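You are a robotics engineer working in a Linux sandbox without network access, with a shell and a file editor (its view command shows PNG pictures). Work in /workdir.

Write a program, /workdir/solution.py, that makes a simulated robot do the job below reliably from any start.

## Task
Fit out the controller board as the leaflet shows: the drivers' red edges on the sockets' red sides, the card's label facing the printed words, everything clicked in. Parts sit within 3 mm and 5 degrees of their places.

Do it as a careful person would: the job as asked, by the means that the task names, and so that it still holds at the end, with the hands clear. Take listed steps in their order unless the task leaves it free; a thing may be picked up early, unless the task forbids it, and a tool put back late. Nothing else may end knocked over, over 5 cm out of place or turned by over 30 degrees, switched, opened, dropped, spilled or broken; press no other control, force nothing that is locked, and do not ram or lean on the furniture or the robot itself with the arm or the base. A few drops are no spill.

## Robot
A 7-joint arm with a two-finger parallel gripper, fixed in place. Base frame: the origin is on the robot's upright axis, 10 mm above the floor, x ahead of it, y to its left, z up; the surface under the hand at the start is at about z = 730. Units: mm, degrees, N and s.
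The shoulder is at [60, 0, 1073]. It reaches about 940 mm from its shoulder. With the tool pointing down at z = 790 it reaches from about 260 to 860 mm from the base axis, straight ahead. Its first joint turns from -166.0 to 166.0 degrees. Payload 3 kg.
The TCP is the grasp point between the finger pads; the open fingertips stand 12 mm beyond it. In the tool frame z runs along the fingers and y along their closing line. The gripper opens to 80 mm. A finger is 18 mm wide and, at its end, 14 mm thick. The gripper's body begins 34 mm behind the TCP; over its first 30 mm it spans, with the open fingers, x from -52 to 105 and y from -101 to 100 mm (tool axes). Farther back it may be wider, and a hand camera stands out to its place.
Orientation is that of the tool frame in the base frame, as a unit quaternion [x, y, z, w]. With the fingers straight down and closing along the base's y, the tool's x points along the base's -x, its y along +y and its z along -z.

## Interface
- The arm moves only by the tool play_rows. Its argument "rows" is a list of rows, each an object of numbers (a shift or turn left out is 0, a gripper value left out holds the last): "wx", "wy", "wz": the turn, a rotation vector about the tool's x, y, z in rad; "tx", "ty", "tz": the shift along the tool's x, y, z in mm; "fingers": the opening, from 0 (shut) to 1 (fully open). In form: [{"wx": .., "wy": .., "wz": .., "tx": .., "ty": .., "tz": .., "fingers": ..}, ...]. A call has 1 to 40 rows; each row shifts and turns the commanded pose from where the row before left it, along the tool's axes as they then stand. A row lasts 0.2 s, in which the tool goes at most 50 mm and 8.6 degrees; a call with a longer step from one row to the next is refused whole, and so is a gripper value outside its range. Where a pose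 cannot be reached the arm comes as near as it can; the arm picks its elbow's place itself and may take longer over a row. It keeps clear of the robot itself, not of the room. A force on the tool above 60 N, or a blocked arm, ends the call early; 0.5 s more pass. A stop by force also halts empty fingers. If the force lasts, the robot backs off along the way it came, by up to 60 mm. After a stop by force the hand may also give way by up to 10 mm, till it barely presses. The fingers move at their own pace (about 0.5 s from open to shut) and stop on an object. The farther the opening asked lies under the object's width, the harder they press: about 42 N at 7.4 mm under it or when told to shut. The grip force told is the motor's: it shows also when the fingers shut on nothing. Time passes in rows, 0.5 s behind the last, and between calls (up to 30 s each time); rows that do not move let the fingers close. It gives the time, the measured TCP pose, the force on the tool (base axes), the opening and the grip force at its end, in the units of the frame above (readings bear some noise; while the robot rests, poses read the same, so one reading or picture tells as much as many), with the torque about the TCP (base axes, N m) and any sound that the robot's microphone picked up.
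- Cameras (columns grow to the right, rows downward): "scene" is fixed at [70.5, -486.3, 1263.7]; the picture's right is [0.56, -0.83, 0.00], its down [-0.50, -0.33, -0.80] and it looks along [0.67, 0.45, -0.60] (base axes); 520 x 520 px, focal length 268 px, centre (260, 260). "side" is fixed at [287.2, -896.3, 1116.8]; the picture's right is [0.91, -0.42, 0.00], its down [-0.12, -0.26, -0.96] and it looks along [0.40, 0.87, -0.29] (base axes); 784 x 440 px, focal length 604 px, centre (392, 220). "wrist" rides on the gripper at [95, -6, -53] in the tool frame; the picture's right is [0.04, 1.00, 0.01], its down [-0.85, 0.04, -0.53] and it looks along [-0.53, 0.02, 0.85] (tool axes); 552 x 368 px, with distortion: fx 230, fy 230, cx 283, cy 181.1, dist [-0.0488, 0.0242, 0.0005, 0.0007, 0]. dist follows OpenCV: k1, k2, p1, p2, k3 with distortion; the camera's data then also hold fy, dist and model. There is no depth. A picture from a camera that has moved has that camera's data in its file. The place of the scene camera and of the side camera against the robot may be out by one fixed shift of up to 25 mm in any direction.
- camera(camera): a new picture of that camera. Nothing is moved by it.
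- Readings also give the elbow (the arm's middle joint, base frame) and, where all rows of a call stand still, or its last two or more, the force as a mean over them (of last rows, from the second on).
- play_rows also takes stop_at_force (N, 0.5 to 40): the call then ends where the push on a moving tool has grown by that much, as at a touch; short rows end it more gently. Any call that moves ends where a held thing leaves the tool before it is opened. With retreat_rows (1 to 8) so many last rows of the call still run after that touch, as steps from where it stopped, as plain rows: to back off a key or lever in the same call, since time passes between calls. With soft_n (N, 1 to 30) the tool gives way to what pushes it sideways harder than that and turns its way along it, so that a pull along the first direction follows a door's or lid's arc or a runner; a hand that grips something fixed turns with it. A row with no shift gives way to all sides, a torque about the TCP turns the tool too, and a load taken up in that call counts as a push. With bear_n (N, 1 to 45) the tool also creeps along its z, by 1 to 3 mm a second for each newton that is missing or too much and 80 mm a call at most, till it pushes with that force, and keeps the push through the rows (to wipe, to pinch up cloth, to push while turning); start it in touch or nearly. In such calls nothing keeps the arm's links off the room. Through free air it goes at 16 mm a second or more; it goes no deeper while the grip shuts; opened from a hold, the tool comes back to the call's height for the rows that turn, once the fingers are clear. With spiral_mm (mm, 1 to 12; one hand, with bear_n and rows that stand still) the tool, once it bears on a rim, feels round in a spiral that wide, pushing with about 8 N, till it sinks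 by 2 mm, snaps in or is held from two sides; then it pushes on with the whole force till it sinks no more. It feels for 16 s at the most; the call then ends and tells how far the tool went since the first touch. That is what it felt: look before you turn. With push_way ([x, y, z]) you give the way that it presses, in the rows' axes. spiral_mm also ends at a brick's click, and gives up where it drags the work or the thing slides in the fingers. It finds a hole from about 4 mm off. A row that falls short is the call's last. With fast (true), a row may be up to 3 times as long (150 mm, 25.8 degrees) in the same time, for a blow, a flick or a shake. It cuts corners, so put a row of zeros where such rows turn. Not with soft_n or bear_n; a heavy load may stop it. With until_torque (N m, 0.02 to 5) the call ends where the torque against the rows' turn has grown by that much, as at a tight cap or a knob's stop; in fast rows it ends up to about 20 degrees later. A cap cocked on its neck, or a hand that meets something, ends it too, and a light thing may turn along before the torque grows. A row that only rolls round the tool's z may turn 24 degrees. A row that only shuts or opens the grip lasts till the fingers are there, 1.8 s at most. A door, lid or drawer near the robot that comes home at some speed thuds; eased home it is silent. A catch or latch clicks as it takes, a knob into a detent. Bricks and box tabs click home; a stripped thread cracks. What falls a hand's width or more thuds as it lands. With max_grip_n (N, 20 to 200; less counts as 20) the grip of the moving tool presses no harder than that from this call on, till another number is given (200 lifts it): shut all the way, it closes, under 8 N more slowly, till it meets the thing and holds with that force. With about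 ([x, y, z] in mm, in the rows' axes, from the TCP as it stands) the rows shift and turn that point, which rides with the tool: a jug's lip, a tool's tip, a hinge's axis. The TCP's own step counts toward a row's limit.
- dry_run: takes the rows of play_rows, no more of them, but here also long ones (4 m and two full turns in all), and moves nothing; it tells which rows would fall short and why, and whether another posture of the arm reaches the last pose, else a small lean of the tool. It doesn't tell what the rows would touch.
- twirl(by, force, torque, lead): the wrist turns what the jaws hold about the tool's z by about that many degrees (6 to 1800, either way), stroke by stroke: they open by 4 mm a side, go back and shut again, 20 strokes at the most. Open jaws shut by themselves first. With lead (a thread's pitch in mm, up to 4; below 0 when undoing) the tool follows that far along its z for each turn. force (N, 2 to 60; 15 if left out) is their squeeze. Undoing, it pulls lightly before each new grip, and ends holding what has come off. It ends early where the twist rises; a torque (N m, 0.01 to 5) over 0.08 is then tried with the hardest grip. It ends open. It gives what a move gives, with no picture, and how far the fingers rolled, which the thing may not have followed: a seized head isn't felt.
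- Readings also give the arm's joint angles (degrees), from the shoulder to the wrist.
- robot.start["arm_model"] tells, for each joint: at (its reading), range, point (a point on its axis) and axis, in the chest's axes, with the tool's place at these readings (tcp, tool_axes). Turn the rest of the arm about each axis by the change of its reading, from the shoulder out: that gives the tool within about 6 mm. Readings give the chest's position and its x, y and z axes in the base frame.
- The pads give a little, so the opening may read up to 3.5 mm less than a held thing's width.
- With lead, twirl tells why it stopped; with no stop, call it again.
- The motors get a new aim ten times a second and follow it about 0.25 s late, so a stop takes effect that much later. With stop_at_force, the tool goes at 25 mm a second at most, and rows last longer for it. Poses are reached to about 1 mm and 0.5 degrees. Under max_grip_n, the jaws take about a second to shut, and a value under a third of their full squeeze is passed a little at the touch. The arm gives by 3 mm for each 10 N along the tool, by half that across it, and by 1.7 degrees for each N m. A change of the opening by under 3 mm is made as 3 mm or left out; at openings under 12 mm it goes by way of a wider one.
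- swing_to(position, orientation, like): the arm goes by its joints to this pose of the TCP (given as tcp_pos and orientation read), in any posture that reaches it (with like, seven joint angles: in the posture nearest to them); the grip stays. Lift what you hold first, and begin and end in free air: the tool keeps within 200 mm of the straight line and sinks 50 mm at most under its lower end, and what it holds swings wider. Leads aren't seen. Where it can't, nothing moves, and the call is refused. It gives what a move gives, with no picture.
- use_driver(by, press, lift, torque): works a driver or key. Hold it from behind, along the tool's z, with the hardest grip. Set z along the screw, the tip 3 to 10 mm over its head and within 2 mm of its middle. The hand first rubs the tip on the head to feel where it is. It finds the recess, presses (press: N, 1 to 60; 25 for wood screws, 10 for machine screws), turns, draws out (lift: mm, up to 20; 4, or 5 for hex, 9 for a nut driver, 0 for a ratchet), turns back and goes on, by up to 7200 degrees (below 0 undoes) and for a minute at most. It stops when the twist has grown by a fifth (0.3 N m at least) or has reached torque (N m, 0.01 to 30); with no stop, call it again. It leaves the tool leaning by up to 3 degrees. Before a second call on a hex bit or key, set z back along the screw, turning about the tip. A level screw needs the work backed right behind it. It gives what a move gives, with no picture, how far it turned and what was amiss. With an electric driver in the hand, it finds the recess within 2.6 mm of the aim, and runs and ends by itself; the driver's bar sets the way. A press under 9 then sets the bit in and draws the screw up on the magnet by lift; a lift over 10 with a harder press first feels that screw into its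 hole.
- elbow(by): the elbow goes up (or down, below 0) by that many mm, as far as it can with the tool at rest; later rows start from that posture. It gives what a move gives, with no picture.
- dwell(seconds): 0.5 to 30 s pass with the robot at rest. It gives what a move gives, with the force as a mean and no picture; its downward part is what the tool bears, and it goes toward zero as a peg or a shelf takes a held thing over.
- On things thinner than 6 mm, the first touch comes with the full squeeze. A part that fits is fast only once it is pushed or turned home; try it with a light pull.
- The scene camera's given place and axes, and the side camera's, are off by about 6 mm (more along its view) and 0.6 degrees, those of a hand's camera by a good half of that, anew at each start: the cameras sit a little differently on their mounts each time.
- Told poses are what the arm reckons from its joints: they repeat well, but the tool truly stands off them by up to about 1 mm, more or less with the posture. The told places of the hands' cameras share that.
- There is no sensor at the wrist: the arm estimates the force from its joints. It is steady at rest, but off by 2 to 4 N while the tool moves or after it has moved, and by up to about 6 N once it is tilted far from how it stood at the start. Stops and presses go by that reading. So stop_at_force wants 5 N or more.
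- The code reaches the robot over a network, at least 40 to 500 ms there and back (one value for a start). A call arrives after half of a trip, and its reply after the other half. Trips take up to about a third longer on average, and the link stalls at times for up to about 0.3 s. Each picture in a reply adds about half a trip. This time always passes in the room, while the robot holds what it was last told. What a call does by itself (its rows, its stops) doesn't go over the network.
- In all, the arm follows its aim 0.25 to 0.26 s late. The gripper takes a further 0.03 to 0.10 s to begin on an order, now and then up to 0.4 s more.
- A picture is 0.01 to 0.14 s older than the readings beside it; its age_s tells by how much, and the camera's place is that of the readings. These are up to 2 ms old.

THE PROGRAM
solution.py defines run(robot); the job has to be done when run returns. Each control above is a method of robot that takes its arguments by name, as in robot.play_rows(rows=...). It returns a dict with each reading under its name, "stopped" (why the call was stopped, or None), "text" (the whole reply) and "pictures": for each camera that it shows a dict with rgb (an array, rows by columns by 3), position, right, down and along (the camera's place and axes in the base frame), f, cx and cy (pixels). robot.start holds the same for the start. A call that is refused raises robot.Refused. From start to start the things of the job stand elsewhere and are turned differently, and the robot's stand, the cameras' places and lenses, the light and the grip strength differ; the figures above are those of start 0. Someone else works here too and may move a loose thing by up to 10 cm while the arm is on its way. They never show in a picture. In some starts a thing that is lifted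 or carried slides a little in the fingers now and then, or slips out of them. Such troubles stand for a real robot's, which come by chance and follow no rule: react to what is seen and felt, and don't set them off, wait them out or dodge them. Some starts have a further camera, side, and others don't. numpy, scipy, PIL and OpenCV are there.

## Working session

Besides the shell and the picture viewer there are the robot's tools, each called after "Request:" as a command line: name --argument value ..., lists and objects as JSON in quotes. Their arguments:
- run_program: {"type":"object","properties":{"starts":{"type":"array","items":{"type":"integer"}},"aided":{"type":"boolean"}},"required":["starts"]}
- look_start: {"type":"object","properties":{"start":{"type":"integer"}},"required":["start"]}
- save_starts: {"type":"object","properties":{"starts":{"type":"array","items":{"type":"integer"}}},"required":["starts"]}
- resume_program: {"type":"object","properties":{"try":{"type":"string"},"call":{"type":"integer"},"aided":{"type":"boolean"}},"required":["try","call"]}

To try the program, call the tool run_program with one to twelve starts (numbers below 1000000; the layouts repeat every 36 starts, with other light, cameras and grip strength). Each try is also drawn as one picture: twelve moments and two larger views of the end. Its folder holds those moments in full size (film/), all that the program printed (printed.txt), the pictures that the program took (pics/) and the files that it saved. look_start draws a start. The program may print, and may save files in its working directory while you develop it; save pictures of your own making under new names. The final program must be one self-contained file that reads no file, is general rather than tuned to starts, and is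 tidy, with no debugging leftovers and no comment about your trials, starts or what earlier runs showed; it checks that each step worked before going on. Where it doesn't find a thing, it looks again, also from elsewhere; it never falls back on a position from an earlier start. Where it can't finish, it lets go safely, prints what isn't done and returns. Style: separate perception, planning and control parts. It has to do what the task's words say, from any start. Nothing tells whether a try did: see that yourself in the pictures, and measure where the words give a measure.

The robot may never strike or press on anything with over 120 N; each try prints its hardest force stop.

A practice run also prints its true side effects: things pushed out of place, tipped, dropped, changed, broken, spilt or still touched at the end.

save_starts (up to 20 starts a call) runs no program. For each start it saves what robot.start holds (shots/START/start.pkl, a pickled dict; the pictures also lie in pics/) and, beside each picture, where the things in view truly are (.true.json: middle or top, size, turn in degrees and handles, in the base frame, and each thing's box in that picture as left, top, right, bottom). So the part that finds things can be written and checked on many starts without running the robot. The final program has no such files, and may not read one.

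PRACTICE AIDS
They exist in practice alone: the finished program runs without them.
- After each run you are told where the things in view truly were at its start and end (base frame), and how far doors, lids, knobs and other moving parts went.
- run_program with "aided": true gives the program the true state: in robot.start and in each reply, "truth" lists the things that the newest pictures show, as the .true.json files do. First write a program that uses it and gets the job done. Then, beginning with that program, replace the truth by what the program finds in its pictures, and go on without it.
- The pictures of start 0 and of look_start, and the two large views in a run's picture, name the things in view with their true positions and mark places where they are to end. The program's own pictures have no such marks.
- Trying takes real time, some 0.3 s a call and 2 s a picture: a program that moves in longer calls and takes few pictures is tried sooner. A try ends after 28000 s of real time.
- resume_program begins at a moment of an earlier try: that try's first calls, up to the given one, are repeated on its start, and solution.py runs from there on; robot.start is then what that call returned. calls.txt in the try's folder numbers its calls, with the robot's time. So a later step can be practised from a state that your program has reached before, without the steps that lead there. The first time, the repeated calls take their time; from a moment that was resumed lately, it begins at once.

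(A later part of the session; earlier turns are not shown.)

```bash
cd /workdir; cat src/60_arm.py src/40_arm_model.py src/35_world.py; head -30 src/50_plan.py; cat dev/hooks.py
```

```text
# ======================================================================================
# Control: the arm
# ======================================================================================

class Trouble(Exception):
    """A step did not go as planned."""


class Arm:
    """Plays rows and keeps track of the pose that the arm is aiming at."""

    def __init__(self, robot):
        self.robot = robot
        self.mount, self.clicked = np.eye(4), False
        self.note(robot.start)
        self.aim = self.tool

    def note(self, reply):
        self.tool = pose(Rotation.from_quat(reply["orientation"]).as_matrix(), reply["tcp_pos"])
        self.force, self.joints = np.array(reply["wrist_force"]), np.array(reply["joint angles"])
        self.width, self.stopped, self.text = reply["width"], reply.get("stopped"), reply.get("text", "")
        for line in self.text.splitlines():
            for sound in re.findall("snap|click|pop", line) if line.startswith("heard") else ():
                self.clicked = sound != "pop"

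    def play(self, poses, opening=None, **options):
        """Go through the poses, a row each. Tells whether the arm got through them unstopped."""
        steps = [inverse(A) @ B for A, B in zip([self.aim, *poses], poses)]
        rows = [dict(zip(("tx", "ty", "tz", "wx", "wy", "wz"), map(float, (*D[:3, 3], *rotvec(D))))) for D in steps]
        if opening is not None:
            rows[0]["fingers"] = float(np.clip(opening / 80, 0, 1))
        for first in range(0, len(rows), 40):
            self.note(self.robot.play_rows(rows=rows[first:first + 40], **options))
            self.aim = poses[first:first + 40][-1]
            if self.stopped or "out of reach" in self.text and np.greater(gap(self.aim, self.tool), 2).any():
                self.aim = self.tool
                return False
        return True

    def through(self, *goals, step=40.0):
        poses = [self.aim]
        for goal in goals:
            poses += between(poses[-1], goal, step)
        return poses[1:]

    def move(self, *goals, step=40.0, opening=None):
        """Move through free air; the measured pose then corrects the belief about the aim."""
        if not self.play(self.through(*goals, step=step), opening):
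            raise Trouble(self.stopped or "a pose was out of reach")
        off = inverse(self.aim) @ self.tool
        distance, degrees = gap(self.aim, self.tool)
        self.aim = self.aim @ twist((0.5 if distance < 2 and degrees < 1 else 1) * np.r_[off[:3, 3], rotvec(off)])

    def take_posture(self, joints):
        """Bring the arm into another posture for the pose that the tool has."""
        with contextlib.suppress(self.robot.Refused):
            self.note(self.robot.swing_to(position=self.aim[:3, 3].tolist(), like=joints.tolist(),
                                          orientation=Rotation.from_matrix(self.aim[:3, :3]).as_quat().tolist()))
            if self.stopped:
                self.aim = self.tool
                raise Trouble(self.stopped)

    def settle(self, goal):
        """Go to a pose close by and work off what is left of the error."""
        for _ in range(3):
            self.move(goal, step=10)
            if gap(self.tool, goal)[0] < 0.3:
                break

    def lower(self, goal, step, force):
        """Go to a pose, or till something is touched. Gives how far above the pose the tool then is."""
        self.play(self.through(goal, step=step), stop_at_force=force)
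        return self.tool[2, 3] - goal[2, 3]

    def creep(self, goal):
        """Go the last bit down to a pose, and don't lean on what is met. Gives how far above the pose the tool then is."""
        for T in self.through(goal, step=3.1):
            if not self.play(self.through(T, step=1.1)) or self.tool[2, 3] - T[2, 3] > 1.3:
                self.ease()
                break
        return self.tool[2, 3] - goal[2, 3]

    def press(self, rest, force, lowest):
        """Press down, giving way sideways, till a click is heard or the force or the lowest height is reached."""
        for _ in range(30):
            push = self.force - rest
            if self.clicked or push[2] > force or self.tool[2, 3] < lowest:
                break
            if not self.play(self.through(shift(*0.06 * push[:2], -1.8) @ self.aim, step=0.6)):
                break

    def touch(self, goal):
        """Go down toward a pose till the tool bears lightly on something. Gives how far above the pose it then is."""
        rest = self.force
        self.lower(goal, 0.9, 6)
        self.press(rest, 5, goal[2, 3] - 1)
        return self.tool[2, 3] - goal[2, 3]

    def ease(self):
        """Stop pressing."""
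        self.play(self.through(self.tool, step=6))

    def back_off(self):
        self.play(self.through(raised(self.aim, 20), step=10))

    def grip(self, opening, **options):
        self.play([self.aim], opening, **options)

    def look(self):
        return View(self.robot.camera(camera="wrist")["pictures"]["wrist"], self.tool, self.width, self.mount)


# ======================================================================================
# Planning: the arm's reach and the hand's ways
# ======================================================================================

DOWN = pose(np.diag([-1.0, 1.0, -1.0]))


def hand(at, yaw, tilt=0.0):
    """The tool pointing down, turned by yaw; a tilt above 0 lowers its camera side."""
    return shift(at) @ turn(EZ, yaw) @ DOWN @ turn(EY, -tilt)


def eye_at(eye, yaw, tilt, bracket):
    """The tool pose that has the camera, which sits at bracket in the tool frame, at a point."""
    return hand(eye, yaw, tilt) @ shift(-bracket)


def raised(T, by):
    return shift(0, 0, by) @ T


def hand_yaw(T):
    """The tool's yaw, counted the way round that the last joint allows."""
    middle = heading(T[:3, 3]) + 45
    return middle + wrap(heading(T[:3, 1]) - 90 - middle)


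def between(A, B, step=40.0, degrees=8.0):
    """Poses on the straight way from A to B, without A."""
    yaw_a, yaw_b = hand_yaw(A), hand_yaw(B)
    lean_a, lean_b = (turn(EZ, -yaw_a) @ A)[:3, :3], (turn(EZ, -yaw_b) @ B)[:3, :3]
    lean, way = rotvec(lean_a.T @ lean_b), B[:3, 3] - A[:3, 3]
    swing = np.linalg.norm(np.degrees(lean_a @ lean) + EZ * (yaw_b - yaw_a))
    count = max(1, int(np.ceil(max(np.linalg.norm(way) / step, swing / degrees))))
    return [pose(turn(EZ, yaw_a + f * (yaw_b - yaw_a))[:3, :3] @ lean_a @ cv2.Rodrigues(f * lean)[0], A[:3, 3] + f * way)
            for f in np.arange(1, count + 1) / count]


class Kinematics:
    def __init__(self, start):
        model = start["arm_model"]
        chest = pose(np.transpose(start["chest axes"]), start["chest position"])
        self.rest, self.limits = np.array(model["at"], float), np.array(model["range"], float)
        self.points, self.axes = apply(chest, model["point"]), unit(model["axis"]) @ chest[:3, :3].T
        self.tool = chest @ pose(Rotation.from_matrix(np.transpose(model["tool_axes"])).as_matrix(), model["tcp"])

    def forward(self, joints):
        """The tool's pose, and a point on each joint's axis with that axis."""
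        rot, at = np.eye(3), np.zeros(3)
        points, axes = [], []
        for point, axis, change in zip(self.points, self.axes, np.radians(joints - self.rest)):
            points.append(rot @ point + at)
            axes.append(rot @ axis)
            rot = rot @ cv2.Rodrigues(axis * change)[0]
            at = points[-1] - rot @ point
        return pose(rot, at) @ self.tool, np.array(points), np.array(axes)

    def stretch(self, T):
        """The least distance of the wrist from the shoulder for a tool pose, as a share of the arm's length."""
        way = T[..., :3, 3] - 207 * T[..., :3, 2] - self.points[1]
        along = (way * T[..., :3, 2]).sum(-1)
        return np.hypot(along, np.sqrt(np.maximum((way ** 2).sum(-1) - along ** 2, 0)) - 88) / 719

    def shortfall(self, joints, T):
        """What is missing to a tool pose, and how each joint moves the tool; 300 mm count as one radian."""
        now, points, axes = self.forward(joints)
        error = np.r_[(T[:3, 3] - now[:3, 3]) / 300, cv2.Rodrigues(T[:3, :3] @ now[:3, :3].T)[0][:, 0]]
        return error, np.c_[np.cross(axes, now[:3, 3] - points) / 300, axes].T

    def checked(self, joints, T, room):
        inside = (joints > self.limits[:, 0] + room).all() and (joints < self.limits[:, 1] - room).all()
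        return joints if inside and np.less(gap(self.forward(joints)[0], T), (1.5, 0.5)).all() else None

    def posture(self, T):
        """Joint angles for a tool pose with the elbow up and room to the joints' limits, or None."""
        if self.stretch(T) > 0.985:
            return None
        way = heading(T[:3, 3] - 207 * T[:3, 2] - self.points[0])
        joints = np.array([way, 25, 0, 105, 0, 50, way - hand_yaw(T)])
        pull = np.array([0, 0, 3e-3, 0, 2e-4, 0, 0])
        for ease in (1,) * 9 + (0.1, 0.01, 0.0, 0.0):
            error, slopes = self.shortfall(joints, T)
            step = np.linalg.solve(slopes.T @ slopes + np.diag(ease * (pull + 0.005) + 1e-5),
                                   slopes.T @ error - ease * pull * np.radians(joints))
            joints = joints + np.degrees(step) * min(1, 0.6 / (np.abs(step).max() + 1e-9))
        return self.checked(joints, T, 8)

    def follow(self, joints, T):
        """The joint angles that a row to a pose close by leads to, or None if it would fall short."""
        free = np.ones(len(joints), bool)
        for _ in range(5):
            error, slopes = self.shortfall(joints, T)
            slopes = slopes * free
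            wanted = joints + np.degrees(slopes.T @ np.linalg.solve(slopes @ slopes.T + 5e-4 * np.eye(6), error))
            joints = np.clip(wanted, *(self.limits + [3, -3]).T)
            free &= joints == wanted
        return self.checked(joints, T, 0)


def find_leaflet(views, kit, table):
    """The pose of the leaflet behind the kit: where its eight pictures show as dark patches."""
    cell = 7
    sheet = floor_grid((210, 120), cell) + [0, 130, 0]
    template = np.float32(np.any([(np.abs(sheet[..., :2] - (x, y)) < (w / 2, h / 2)).all(-1)
                                  for x, y, w, h in LEAFLET_PICTURES], 0))
    template -= template.mean()
    strip = floor_grid((650, 120), cell) + [0, 130, 0]
    inks = []
    for view in views:
        grey = view.rgb.mean(-1) + 5
        paper = cv2.morphologyEx(grey, cv2.MORPH_CLOSE, np.ones((61, 61), np.uint8))
        inks.append(np.float32((np.clip(1 - grey / paper, 0, 0.3) - 0.12) * view.clear))
    best = (-np.inf, None)
    for y, yaw in itertools.product(range(125, 330, 5), range(-21, 22, 2)):
        foot = kit @ shift(100, y, table - kit[2, 3]) @ turn(EZ, yaw)
        points = apply(foot @ turn(EX, LEAFLET_SLOPE), strip)
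        likeness = cv2.matchTemplate(sum(view.sample(view.project(points), ink) for view, ink in zip(views, inks)),
                                     template, cv2.TM_CCORR)[0]
        if likeness.max() > best[0]:
            best = (likeness.max(), foot @ shift(cell * (likeness.argmax() - len(likeness) // 2), 0, 0))
    return best[1]


def best_views(views, point, count):
    """Near views of a point from different sides."""
    left, chosen = [view for view in views if view.sees(point + 12 * sphere_points(8)).mean() > 0.7], []
    while left and len(chosen) < count:
        chosen.append(max(left, key=lambda view: min([35] + [angle(view.eye - point, other.eye - point) for other in chosen])
                          / np.linalg.norm(view.eye - point) ** 2))
        left.remove(chosen[-1])
    return chosen


class World:
    """What is known of the things on the table."""

    def __init__(self, views, kit, scale):
        self.scale, self.table = scale, kit[2, 3] - 9 * scale
        self.palette = Palette(views, kit, scale)
        self.kit, self.board = Thing(Shape(draw_kit(), scale, 2.5), kit), Thing(Shape(draw_controller(), scale, 2.0), kit)
        self.leaflet, self.heaps = Thing(Shape(draw_leaflet(), 1.0, 50)), None
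        self.parts, self.seats = list_kit(scale)

    def known(self, *but):
        things = (self.kit, self.board, self.leaflet, self.heaps, *self.parts)
        return [thing for thing in things if thing and thing.pose is not None and thing not in but]

    def levels(self, part):
        """Heights at which a part's foot may rest: on the table, on the wood, in or on its holder."""
        return [self.table + self.scale * z for z in (0, 9, *{"fan": [18.7], "fuse": [10.5]}.get(part.kind, []))]

    def stands(self, kind):
        """Poses of a part in the kit's holders for its kind."""
        return [self.kit.pose @ shift(self.scale * np.array(at)) for at in {"fuse": FUSE_STANDS, "card": [CARD_STAND]}.get(kind, [])]

    def home(self, seat):
        return self.board.pose @ seat.home

    def slots(self, part):
        """Poses of a part in the holders and the free seats that take it."""
        return self.stands(part.kind) + [self.home(seat) for seat in self.seats if seat.shape is part.shape and not seat.part]

    def beyond(self, thing, point):
        """How far a point lies outside the ground plan of the kit or the controller; below 0 it lies inside."""
        local, (low, high) = apply(inverse(thing.pose), point), thing.shape.boxes[0]
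        return np.maximum(low - local, local - high)[:2].max()

    def move_kit(self, T):
        """Slide the kit over the table to the place and heading of T, with the parts on it."""
        T = shift(*T[:2, 3], self.kit.pose[2, 3]) @ turn(EZ, heading(T[:3, 0]))
        for part in self.parts:
            if part.pose is not None and self.beyond(self.kit, part.middle) < 0:
                part.pose = T @ inverse(self.kit.pose) @ part.pose
        self.kit.pose = self.board.pose = T

    def follow(self, views, point):
        """Follow a slide of the kit, with all that lies on it, by its edges round a point. Tells whether they show."""
        parts = [(part.pose, part.shape.boxes) for part in self.parts if part.pose is not None]
        near, far = (self.board, self.kit) if self.beyond(self.board, point) < 10 else (self.kit, self.board)
        for leeway in (8, 24):
            slide, score = find_slide(views, (near, far), point, leeway, parts)
            T, share = fit_edges(views, near.shape, slide @ near.pose, (2.5, 1.5), (1, 1, 0.01, 0.001, 0.001, 0.3),
                                 others=[(slide @ far.pose, far.shape.boxes), *parts])
            self.last = score, share
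            if score > 0.06 and share > 0.35:
                self.move_kit(T)
                return True
        return False


class Survey:
    """Where, seen from many views, colours show that nothing known accounts for."""
    GRID = 4

    def __init__(self, views, world, colours, around=None, half=(600, 330)):
        self.views, self.world = views, world
        self.floor = floor_grid(half, self.GRID) + (0 if around is None else apply(inverse(world.kit.pose), around) * [1, 1, 0])
        self.points = apply(world.kit.pose, self.floor + np.arange(-6, 37, 6)[:, None, None, None] * EZ)
        self.layers, self.pixels, self.weights = [], [], []
        for view in views:
            evidence = Evidence(view, world, world.known(), (view.eye[2] - world.table) / view.focal[0])
            layers = {colour: np.maximum(evidence.of(colour), 0) ** 2 for colour in colours} | {None: evidence.strange()}
            self.layers.append({key: cv2.GaussianBlur(np.float32(layer), (0, 0), 2) for key, layer in layers.items()})
            self.pixels.append(np.int32(np.ravel_multi_index(view.pixel(view.project(self.points)), view.clear.shape)))
            self.weights.append(np.float32(evidence.open.flat[self.pixels[-1]] / ((self.points - view.eye) ** 2).sum(-1)))

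    def votes(self, colour):
        return (sum(weight * layers[colour].ravel()[pixels] for layers, pixels, weight in zip(self.layers, self.pixels, self.weights))
                / (sum(self.weights) + 5e-6))

    def strike_out(self, thing):
        for view, layers in zip(self.views, self.layers) if thing.pose is not None else ():
            mask = view.cover(thing.pose, thing.shape.boxes, 7)
            for layer in layers.values():
                layer[mask] = 0

    def places(self, part, count):
        """The points where a part's colour shows most."""
        votes = self.votes(part.colour)
        flat = votes.max(0)
        labels, _ = ndimage.label(flat > 0.3)
        too_large = (np.bincount(labels.ravel())[labels] > 16 * (part.shape.radius / self.GRID) ** 2) & (labels > 0)
        flat = ndimage.gaussian_filter(flat * ~ndimage.binary_dilation(too_large, iterations=2), 11 if part.kind == "fan" else 0.7)
        peaks = sorted(map(tuple, np.argwhere((flat == ndimage.maximum_filter(flat, 7)) & (flat > 0.015))), key=lambda at: -flat[at])
        points = (self.points[3 if part.kind == "fan" else votes[:, row, column].argmax(), row, column] for row, column in peaks)
        return list(itertools.islice((point for point in points if len(best_views(self.views, point, 2)) > 1), count))

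    def sight(self, part, count):
        """The best fit of a part at the places where its colour shows most, or None."""
        sightings = []
        for point in self.places(part, count):
            sightings.append(Finder(best_views(self.views, point, 4), self.world, part, point).search())
            if sightings[-1].merit > LEAST_MERIT[part.kind] + 0.2:
                break
        return max(sightings, key=lambda sighting: sighting.merit, default=None)

    def heaps(self):
        """Large unknown things, such as a cloth, as steps that rise toward their middle."""
        labels, _ = ndimage.label(ndimage.binary_opening(self.votes(None)[0] > 0.6, iterations=2))
        large = ndimage.binary_fill_holes((labels > 0) & (np.bincount(labels.ravel())[labels] * self.GRID ** 2 > 2500))
        inside, blocks = ndimage.distance_transform_edt(ndimage.binary_dilation(large, iterations=2)) * self.GRID, []
        for (depth, height), row in itertools.product(((0, 30), (14, 60), (30, 90)), range(0, len(inside), 3)):
            for (run,) in ndimage.find_objects(ndimage.label(inside[row] > depth)[0]):
                low, high = self.floor[row, run.start], self.floor[row, run.stop - 1]
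                blocks.append((None, np.array([low - [2, 6, 9], high + [2, 6, height - 9]])))
        return Thing(Shape((blocks, []), 1.0), self.world.kit.pose) if blocks else Thing(None)


SEARCH_ORDER = ("teal", "blue", "orange", "navy", "red", "yellow")
LEAST_MERIT = {"driver": 0.95, "fuse": 1.05, "card": 0.9, "plug": 1.2, "fan": 1.0}


def red_side(views, world, seat):
    """-1 or 1: the side of a driver's socket, along the controller's x, that is red."""
    def redness(side):
        points = apply(world.board.pose, seat.home[:3, 3] + world.scale * np.array([(side * 3, y, -2.5) for y in (-6, 0, 6)]))
        return np.mean(np.concatenate([hues(view.rgb[view.pixel(view.project(points[view.sees(points)]))])[:, 0] for view in views]))

    return max((-1, 1), key=redness)


def colour_misses(views, world, part):
    """Whether the views show bare floor where a part is thought to be."""
    views = [view for view in views if view.sees(part.middle + 15 * sphere_points(8)).all() and np.linalg.norm(view.eye - part.middle) < 300]
    if not views:
        return False
    score, area = PoseScore(views, world, world.known(part), part.shape, part.middle).at(part.pose)
    return score < -0.55 * area


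BODY = box_points([box((40, 200), (-45, -34)), box((62, 204), (-100, -45)), box((24, 60), (-75, -47), -40),
                   box((56, 30), (-80, -58), 48), box((20, 36), (-80, -50), 86), box((7, 36), (-85, -58), 99.5),
                   box((7, 36), (-90, -66), 106.5)], 7)
WRIST = np.array([(58 * np.cos(a), 58 * np.sin(a), z) for a in np.arange(0, 6.2, 0.35) for z in range(-260, -100, 25)])
HAND_OUTLINE = np.vstack([BODY[::3], WRIST, box_points([box((18, 110), (-34, 12))], 18)])


class Terrain:
    """The height of everything known, on a 1 mm grid in the kit's frame."""
    HALF = np.array([720, 540])

    def __init__(self, world, *but):
        self.frame = inverse(world.kit.pose)
        self.heights = np.full(2 * self.HALF[::-1] + 1, world.table - world.kit.pose[2, 3], np.float32)
        blocks = np.vstack([apply(self.frame @ thing.pose, corners(thing.shape.boxes)) for thing in world.known(*but)])
        for block in sorted(blocks, key=lambda points: points[:, 2].max()):
            outline = cv2.convexHull(np.int32(np.rint(4 * (block[:, :2] + self.HALF))))
            cv2.fillConvexPoly(self.heights, outline, float(block[:, 2].max()), shift=2)
        self.widened = {0: self.heights}

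    def sink(self, poses, points, margin):
        """For each pose, how far it must rise to get the points above everything within the margin."""
        if margin not in self.widened:
            brush = cv2.getStructuringElement(cv2.MORPH_ELLIPSE, (2 * margin + 1,) * 2)
            self.widened[margin] = cv2.dilate(self.heights, brush)
        T = np.float32(self.frame @ poses)
        q = T[..., :3, :3] @ np.float32(points).T + T[..., :3, 3:]
        x, y = (np.clip(q[..., k, :] + (half + 0.5), 0, 2 * half).astype(np.int32) for k, half in enumerate(self.HALF.tolist()))


# ---------------- development hooks
import pickle,time,traceback
np.set_printoptions(precision=1,suppress=True,linewidth=200)
_LOG=open('log.txt','w'); _D=dict(views=[],events=[]); _J=[None]; _T=[0.0]; _TRUTH={}; _N=[0]; _print=print; _SHORT=[]
def log(*a): _print(f'[{_N[0]} {_T[0]:.0f}s]',*a,file=_LOG,flush=True)
def print(*a): log('PRINT',*a); _SHORT.append(' '.join(map(str,a))[:110])
def _tilt(T): return np.degrees(np.arctan2(-T[2,0],-T[2,2]))
def _loc(p): return apply(inverse(_J[0].world.kit.pose),p)
def _name(p): return p.kind+('' if p.kind in('driver','card','fan') else p.colour[0] if p.kind=='fuse' else '4' if p.shape.radius>17 else '2')
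def _true(part,T):
    m=apply(T,part.shape.middle); L=[t for t in _TRUTH.get('now',[]) if {'fan':'bracket'}.get(part.kind,part.kind) in t['name']]
    if not L: return ''
    t=min(L,key=lambda t:np.linalg.norm(m-t['centre'])); return f"TRUE off {m-t['centre']} tilt {t.get('tilt')}"
def _state():
    w=_J[0].world
    return dict(kit=w.kit.pose,board=w.board.pose,leaflet=w.leaflet.pose,heaps=w.heaps and w.heaps.shape and (w.heaps.shape.boxes,w.heaps.pose),parts=[(p.pose,p.resting,p.seated) for p in w.parts],seats=[s.part and w.parts.index(s.part) for s in w.seats])
def _wrap(cls,name):
    old=getattr(cls,name) if cls else globals()[name]
    def deco(f):
        new=lambda *a,**k:f(old,*a,**k)
        setattr(cls,name,new) if cls else globals().__setitem__(name,new)
    return deco
class _R:
    def __init__(s,r): s.r=r; s.start=r.start; s.Refused=r.Refused
    def __getattr__(s,n):
        def call(**k):
            o=getattr(s.r,n)(**k); _N[0]+=1
            if n=='camera':
                if o.get('truth') is not None: _TRUTH['now']=o['truth']
                _TRUTH['pic']=o['pictures']['wrist']
            else:
                _T[0]=o['t']; ex=[l[:120] for l in o['text'].split('\n') if l.startswith(('heard','stopped')) or 'reach' in l or 'leant' in l or 'slid' in l or 'left' in l]
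                if ex or n!='play_rows': log('   ',n,ex,'F',o['wrist_force'],'w',o['width'],'q',np.int32(o['joint angles']))
            if _N[0]>1500 or sum('again' in x for x in _SHORT)>9: raise _Abort()
            return o
        return call
@_wrap(Arm,'look')
def _(old,s):
    v=old(s); v.i=len(_D['views']); p=dict(_TRUTH['pic']); p['rgb']=cv2.imencode('.png',p['rgb'])[1]
    _D['views'].append(dict(picture=p,tool=s.tool,width=s.width,truth=_TRUTH.get('now'),call=_N[0])); return v
def _sig(f,S,what):
    log(' ',what,_name(f.part),'ev',len(_D['events']),'v',[v.i for v in f.views],'at',_loc(apply(S.pose,f.shape.middle)),'tilt %.0f m %.2f c %.2f p %.2f e %.2f'%(angle(S.pose[:3,2],EZ),S.merit,S.colour,S.pattern,S.edges),'rest' if S.resting else 'free',_true(f.part,S.pose))
    _D['events'].append(dict(what=what,part=f.world.parts.index(f.part),views=[v.i for v in f.views],point=f.point,pose=S.pose,merit=S.merit,state=_state()))
@_wrap(Finder,'search')
def _(old,f): S=old(f); _sig(f,S,'search'); return S
@_wrap(Finder,'refine')
def _(old,f,T,r,area=None,**k):
    S=old(f,T,r,area,**k)
    if area is None: _sig(f,S,'refine'); log('     off',(inverse(T)@S.pose)[:3,3],'%.1f'%gap(T,S.pose)[1])
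    return S
def _flip(views,world,part,hold):
    if len(part.ways)>1: return ''
    v=views[-1]; T=v.tool@hold; s=PoseScore([v],world,world.known(part),part.shape,apply(T,part.shape.middle)); a=s.at(T)[1]
    return 'flip %.2f %.2f'%((s.at(T)[0]-s.at(T@HALF_TURN)[0])/a,s.pattern(T)-s.pattern(T@HALF_TURN))
@_wrap(None,'find_hold')
def _(old,views,world,part,hold):
    S=old(views,world,part,hold); m=part.shape.middle
    log('  hold',_name(part),'ev',len(_D['events']),'v',[v.i for v in views],'d',apply(S.pose,m)-apply(hold,m),'rot %.1f'%np.degrees(rotvec(S.pose@inverse(hold)))[1],'c %.2f e %.2f'%(S.colour,S.edges),S.pattern,_true(part,views[-1].tool@hold),_flip(views,world,part,S.pose))
    _D['events'].append(dict(what='hold',part=world.parts.index(part),views=[v.i for v in views],hold=hold,pose=S.pose,state=_state())); return S
@_wrap(World,'follow')
def _(old,w,views,point):
    T=w.kit.pose; r=old(w,views,point); D=w.kit.pose@inverse(T); log('  follow',[v.i for v in views],r,(apply(D,point)-point)[:2],'%.2f'%heading(D[:3,0]),'sc %.2f sh %.2f'%w.last); return r
@_wrap(None,'find_slide')
def _(old,views,things,point,leeway,*a):
    r=old(views,things,point,leeway,*a)
    if leeway<4: log('   board score %.3f'%r[1])
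    return r
class _Abort(BaseException): pass
@_wrap(Planner,'plan')
def _(old,p,part,seat,*a,**k):
    t=time.time(); g,why=old(p,part,seat,*a,**k)
    log('  plan',_name(part),'ev',len(_D['events']),why,g and 'tilt %.0f yaw %.0f m %.2f bite %.2f w %.1f open %.1f'%(_tilt(g.tool),hand_yaw(g.tool),g.merit,g.bite,g.width,g.opening),'%.1fs'%(time.time()-t))
    _D['events'].append(dict(what='plan',part=p.world.parts.index(part),seat=seat and p.world.seats.index(seat),state=_state())); return g,why
@_wrap(Arm,'lower')
def _(old,a,goal,step,force):
    r=old(a,goal,step,force)
    if step<2 or a.stopped: log('    lower %.1f'%r,'xy',(a.tool-goal)[:2,3],'tilt %.0f'%_tilt(goal),'F',a.force)
    return r
@_wrap(Arm,'creep')
def _(old,a,goal):
    r=old(a,goal); log('    creep %.1f'%r,'xy',(a.tool-goal)[:2,3],'tilt %.0f'%_tilt(goal),'F',a.force); return r
@_wrap(Arm,'press')
def _(old,a,rest,force,lowest):
    r=old(a,rest,force,lowest); log('    press',force,a.clicked,'h %.1f'%(a.tool[2,3]-lowest-{5:2,48:3}.get(force,2.5)),'F',a.force-rest); return r
@_wrap(Arm,'grip')
def _(old,a,w,**k): old(a,w,**k); w or log('    grip',a.width)
@_wrap(Job,'fit')
def _(old,j,seat): log('FIT',seat.name); return old(j,seat)
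@_wrap(Job,'search')
def _(old,j,*a): log('SEARCH',[_name(p) for p in j.world.parts if p.pose is None]); a or _SHORT.append('search'); return old(j,*a)
@_wrap(Job,'__init__')
def _(old,j,r): _J[0]=j; old(j,r)
@_wrap(None,'run')
def _(old,robot):
    t=time.time(); c=time.process_time()
    try: old(_R(robot))
    except _Abort: _SHORT.append('ABORT')
    except Exception: log(traceback.format_exc()); _SHORT.append(traceback.format_exc()[-400:])
    j=_J[0]; w=j.world
    _D.update(mount=j.arm.mount,start={k:v for k,v in robot.start.items() if k!='pictures'},scale=w and w.scale,table=w and w.table,palette=w and vars(w.palette))
    pickle.dump(_D,open('data.pkl','wb'))
    _print(' | '.join(_SHORT).replace('; trying again.','').replace('the ','')[-500:],f'[sim {_T[0]:.0f}s real {time.time()-t:.0f}s cpu {time.process_time()-c:.0f}s calls {_N[0]} pics {len(_D["views"])}]')
```

```bash
cd /workdir; cat src/*.py dev/hooks.py > solution.py; python -c "import ast;ast.parse(open('solution.py').read())"; ls runs | tail -30; cat dev/lg dev/py dev/ed.py; cat dev/why.py
```

```text
021_start3
021_start33
021_start34
021_start5
021_start8
021_start9
022_start0
022_start16
023_start1
023_start2
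023_start3
023_start4
023_start5
023_start6
023_start7
023_start8
024_start4
025_start1
025_start10
025_start11
025_start12
025_start2
025_start3
025_start4
025_start6
025_start7
025_start9
026_start2
026_start3
026_start9
#!/bin/bash
# usage: lg RUN [from] [to]
sed -e 's/play_rows \["stopped in row \([0-9]*\): the force on the tool changed.*line,[^]]*\]/touch r\1/' -e 's/"stopped in row [0-9]*: the force on the tool changed.*line,[^]]*\]/touch]/' -e 's/TRUE off/T/' -e 's/  */ /g' /workdir/runs/$1/log.txt | cut -c1-${W:-170} | sed -n "${2:-1},${3:-\$}p"
#!/bin/bash
PYTHONPATH=$PYTHONPATH:/workdir/dev OMP_NUM_THREADS=1 OPENBLAS_NUM_THREADS=1 exec python "$@"
import sys
def sub(f,a,b,n=1):
    f='/workdir/'+f if '/' in f else __import__('glob').glob(f'/workdir/src/{f}*.py')[0]
    s=open(f).read(); assert s.count(a)>=1 and (n==0 or s.count(a)==n),(f,a[:60],s.count(a)); open(f,'w').write(s.replace(a,b))
def cut(f,a,z,b):
    """replace from a up to (not including) z"""
    f='/workdir/'+f if '/' in f else __import__('glob').glob(f'/workdir/src/{f}*.py')[0]
    s=open(f).read(); assert s.count(a)==1,(f,a,s.count(a)); i=s.index(a); j=s.index(z,i+1) if z else len(s); open(f,'w').write(s[:i]+b+s[j:])
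from ev import *
def tilt(T): return np.degrees(np.arctan2(-T[2,0],-T[2,2]))
r=Run(sys.argv[1]); kin=Kinematics(r.d['start'])
for k in map(int,sys.argv[2:]):
    e,w,part,_=r.ev(k); P=Planner(kin,w); seat=w.seats[e['seat']]; terrain=Terrain(w,part)
    print('ev',k,part.kind,'at',apply(inverse(w.kit.pose),part.middle),'r',np.hypot(*part.middle[:2]),'resting',part.resting,'bench',[(apply(inverse(w.kit.pose),s)[:2].round().tolist(),round(y)) for s,y in P.bench[:3]],len(P.bench))
    G=P.grasps(part,terrain); S=[g for g in G if P.may_stand(part,g)]; print(len(G),'grasps',len(S),'may stand')
    for g in S[:int(__import__('os').environ.get('N',5))]:
        s=f'tilt {tilt(g.tool):.0f} yaw {hand_yaw(g.tool):.0f} bite {g.bite:.2f} reach {P.reaches(g.tool,terrain)} {P.reaches(raised(g.tool,60))}'
        if part.kind in('fuse','card'):
            for st in w.stands(part.kind):
                for way in (np.eye(4),HALF_TURN):
                    T=st@way@inverse(g.hold); s+=f' | lift {P.fits(T,g.width,g.width+10,2,terrain):.1f} {int(P.reaches(T,terrain))}{int(P.reaches(raised(T,60)))} sg {int(bool(P.seating_grasp(part,st@way,seat,terrain)))}'
        else: s+=str(P.stand_place(part,g,seat,terrain) is not None)
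        print(s)
    if angle(part.pose[:3,2],EZ)<14 or part.kind in('fuse',):
        at=part.pose if angle(part.pose[:3,2],EZ)<14 else w.stands(part.kind)[0]
        hold,width=seating_hold(part,w.scale)
        for hw,pw in itertools.product((np.eye(4),HALF_TURN),part.ways):
            T=at@pw@inverse(hold@hw); H=w.home(seat)@inverse(hold@hw)
            print('  sg fits %.1f %.1f'%(P.fits(T,width,width+11,2,terrain),P.fits(T,width,width+6,0,terrain)),'yaw %.0f'%hand_yaw(T),P.reaches(T,terrain),P.reaches(raised(T,70)),'home yaw %.0f'%hand_yaw(H),P.reaches(H))
```

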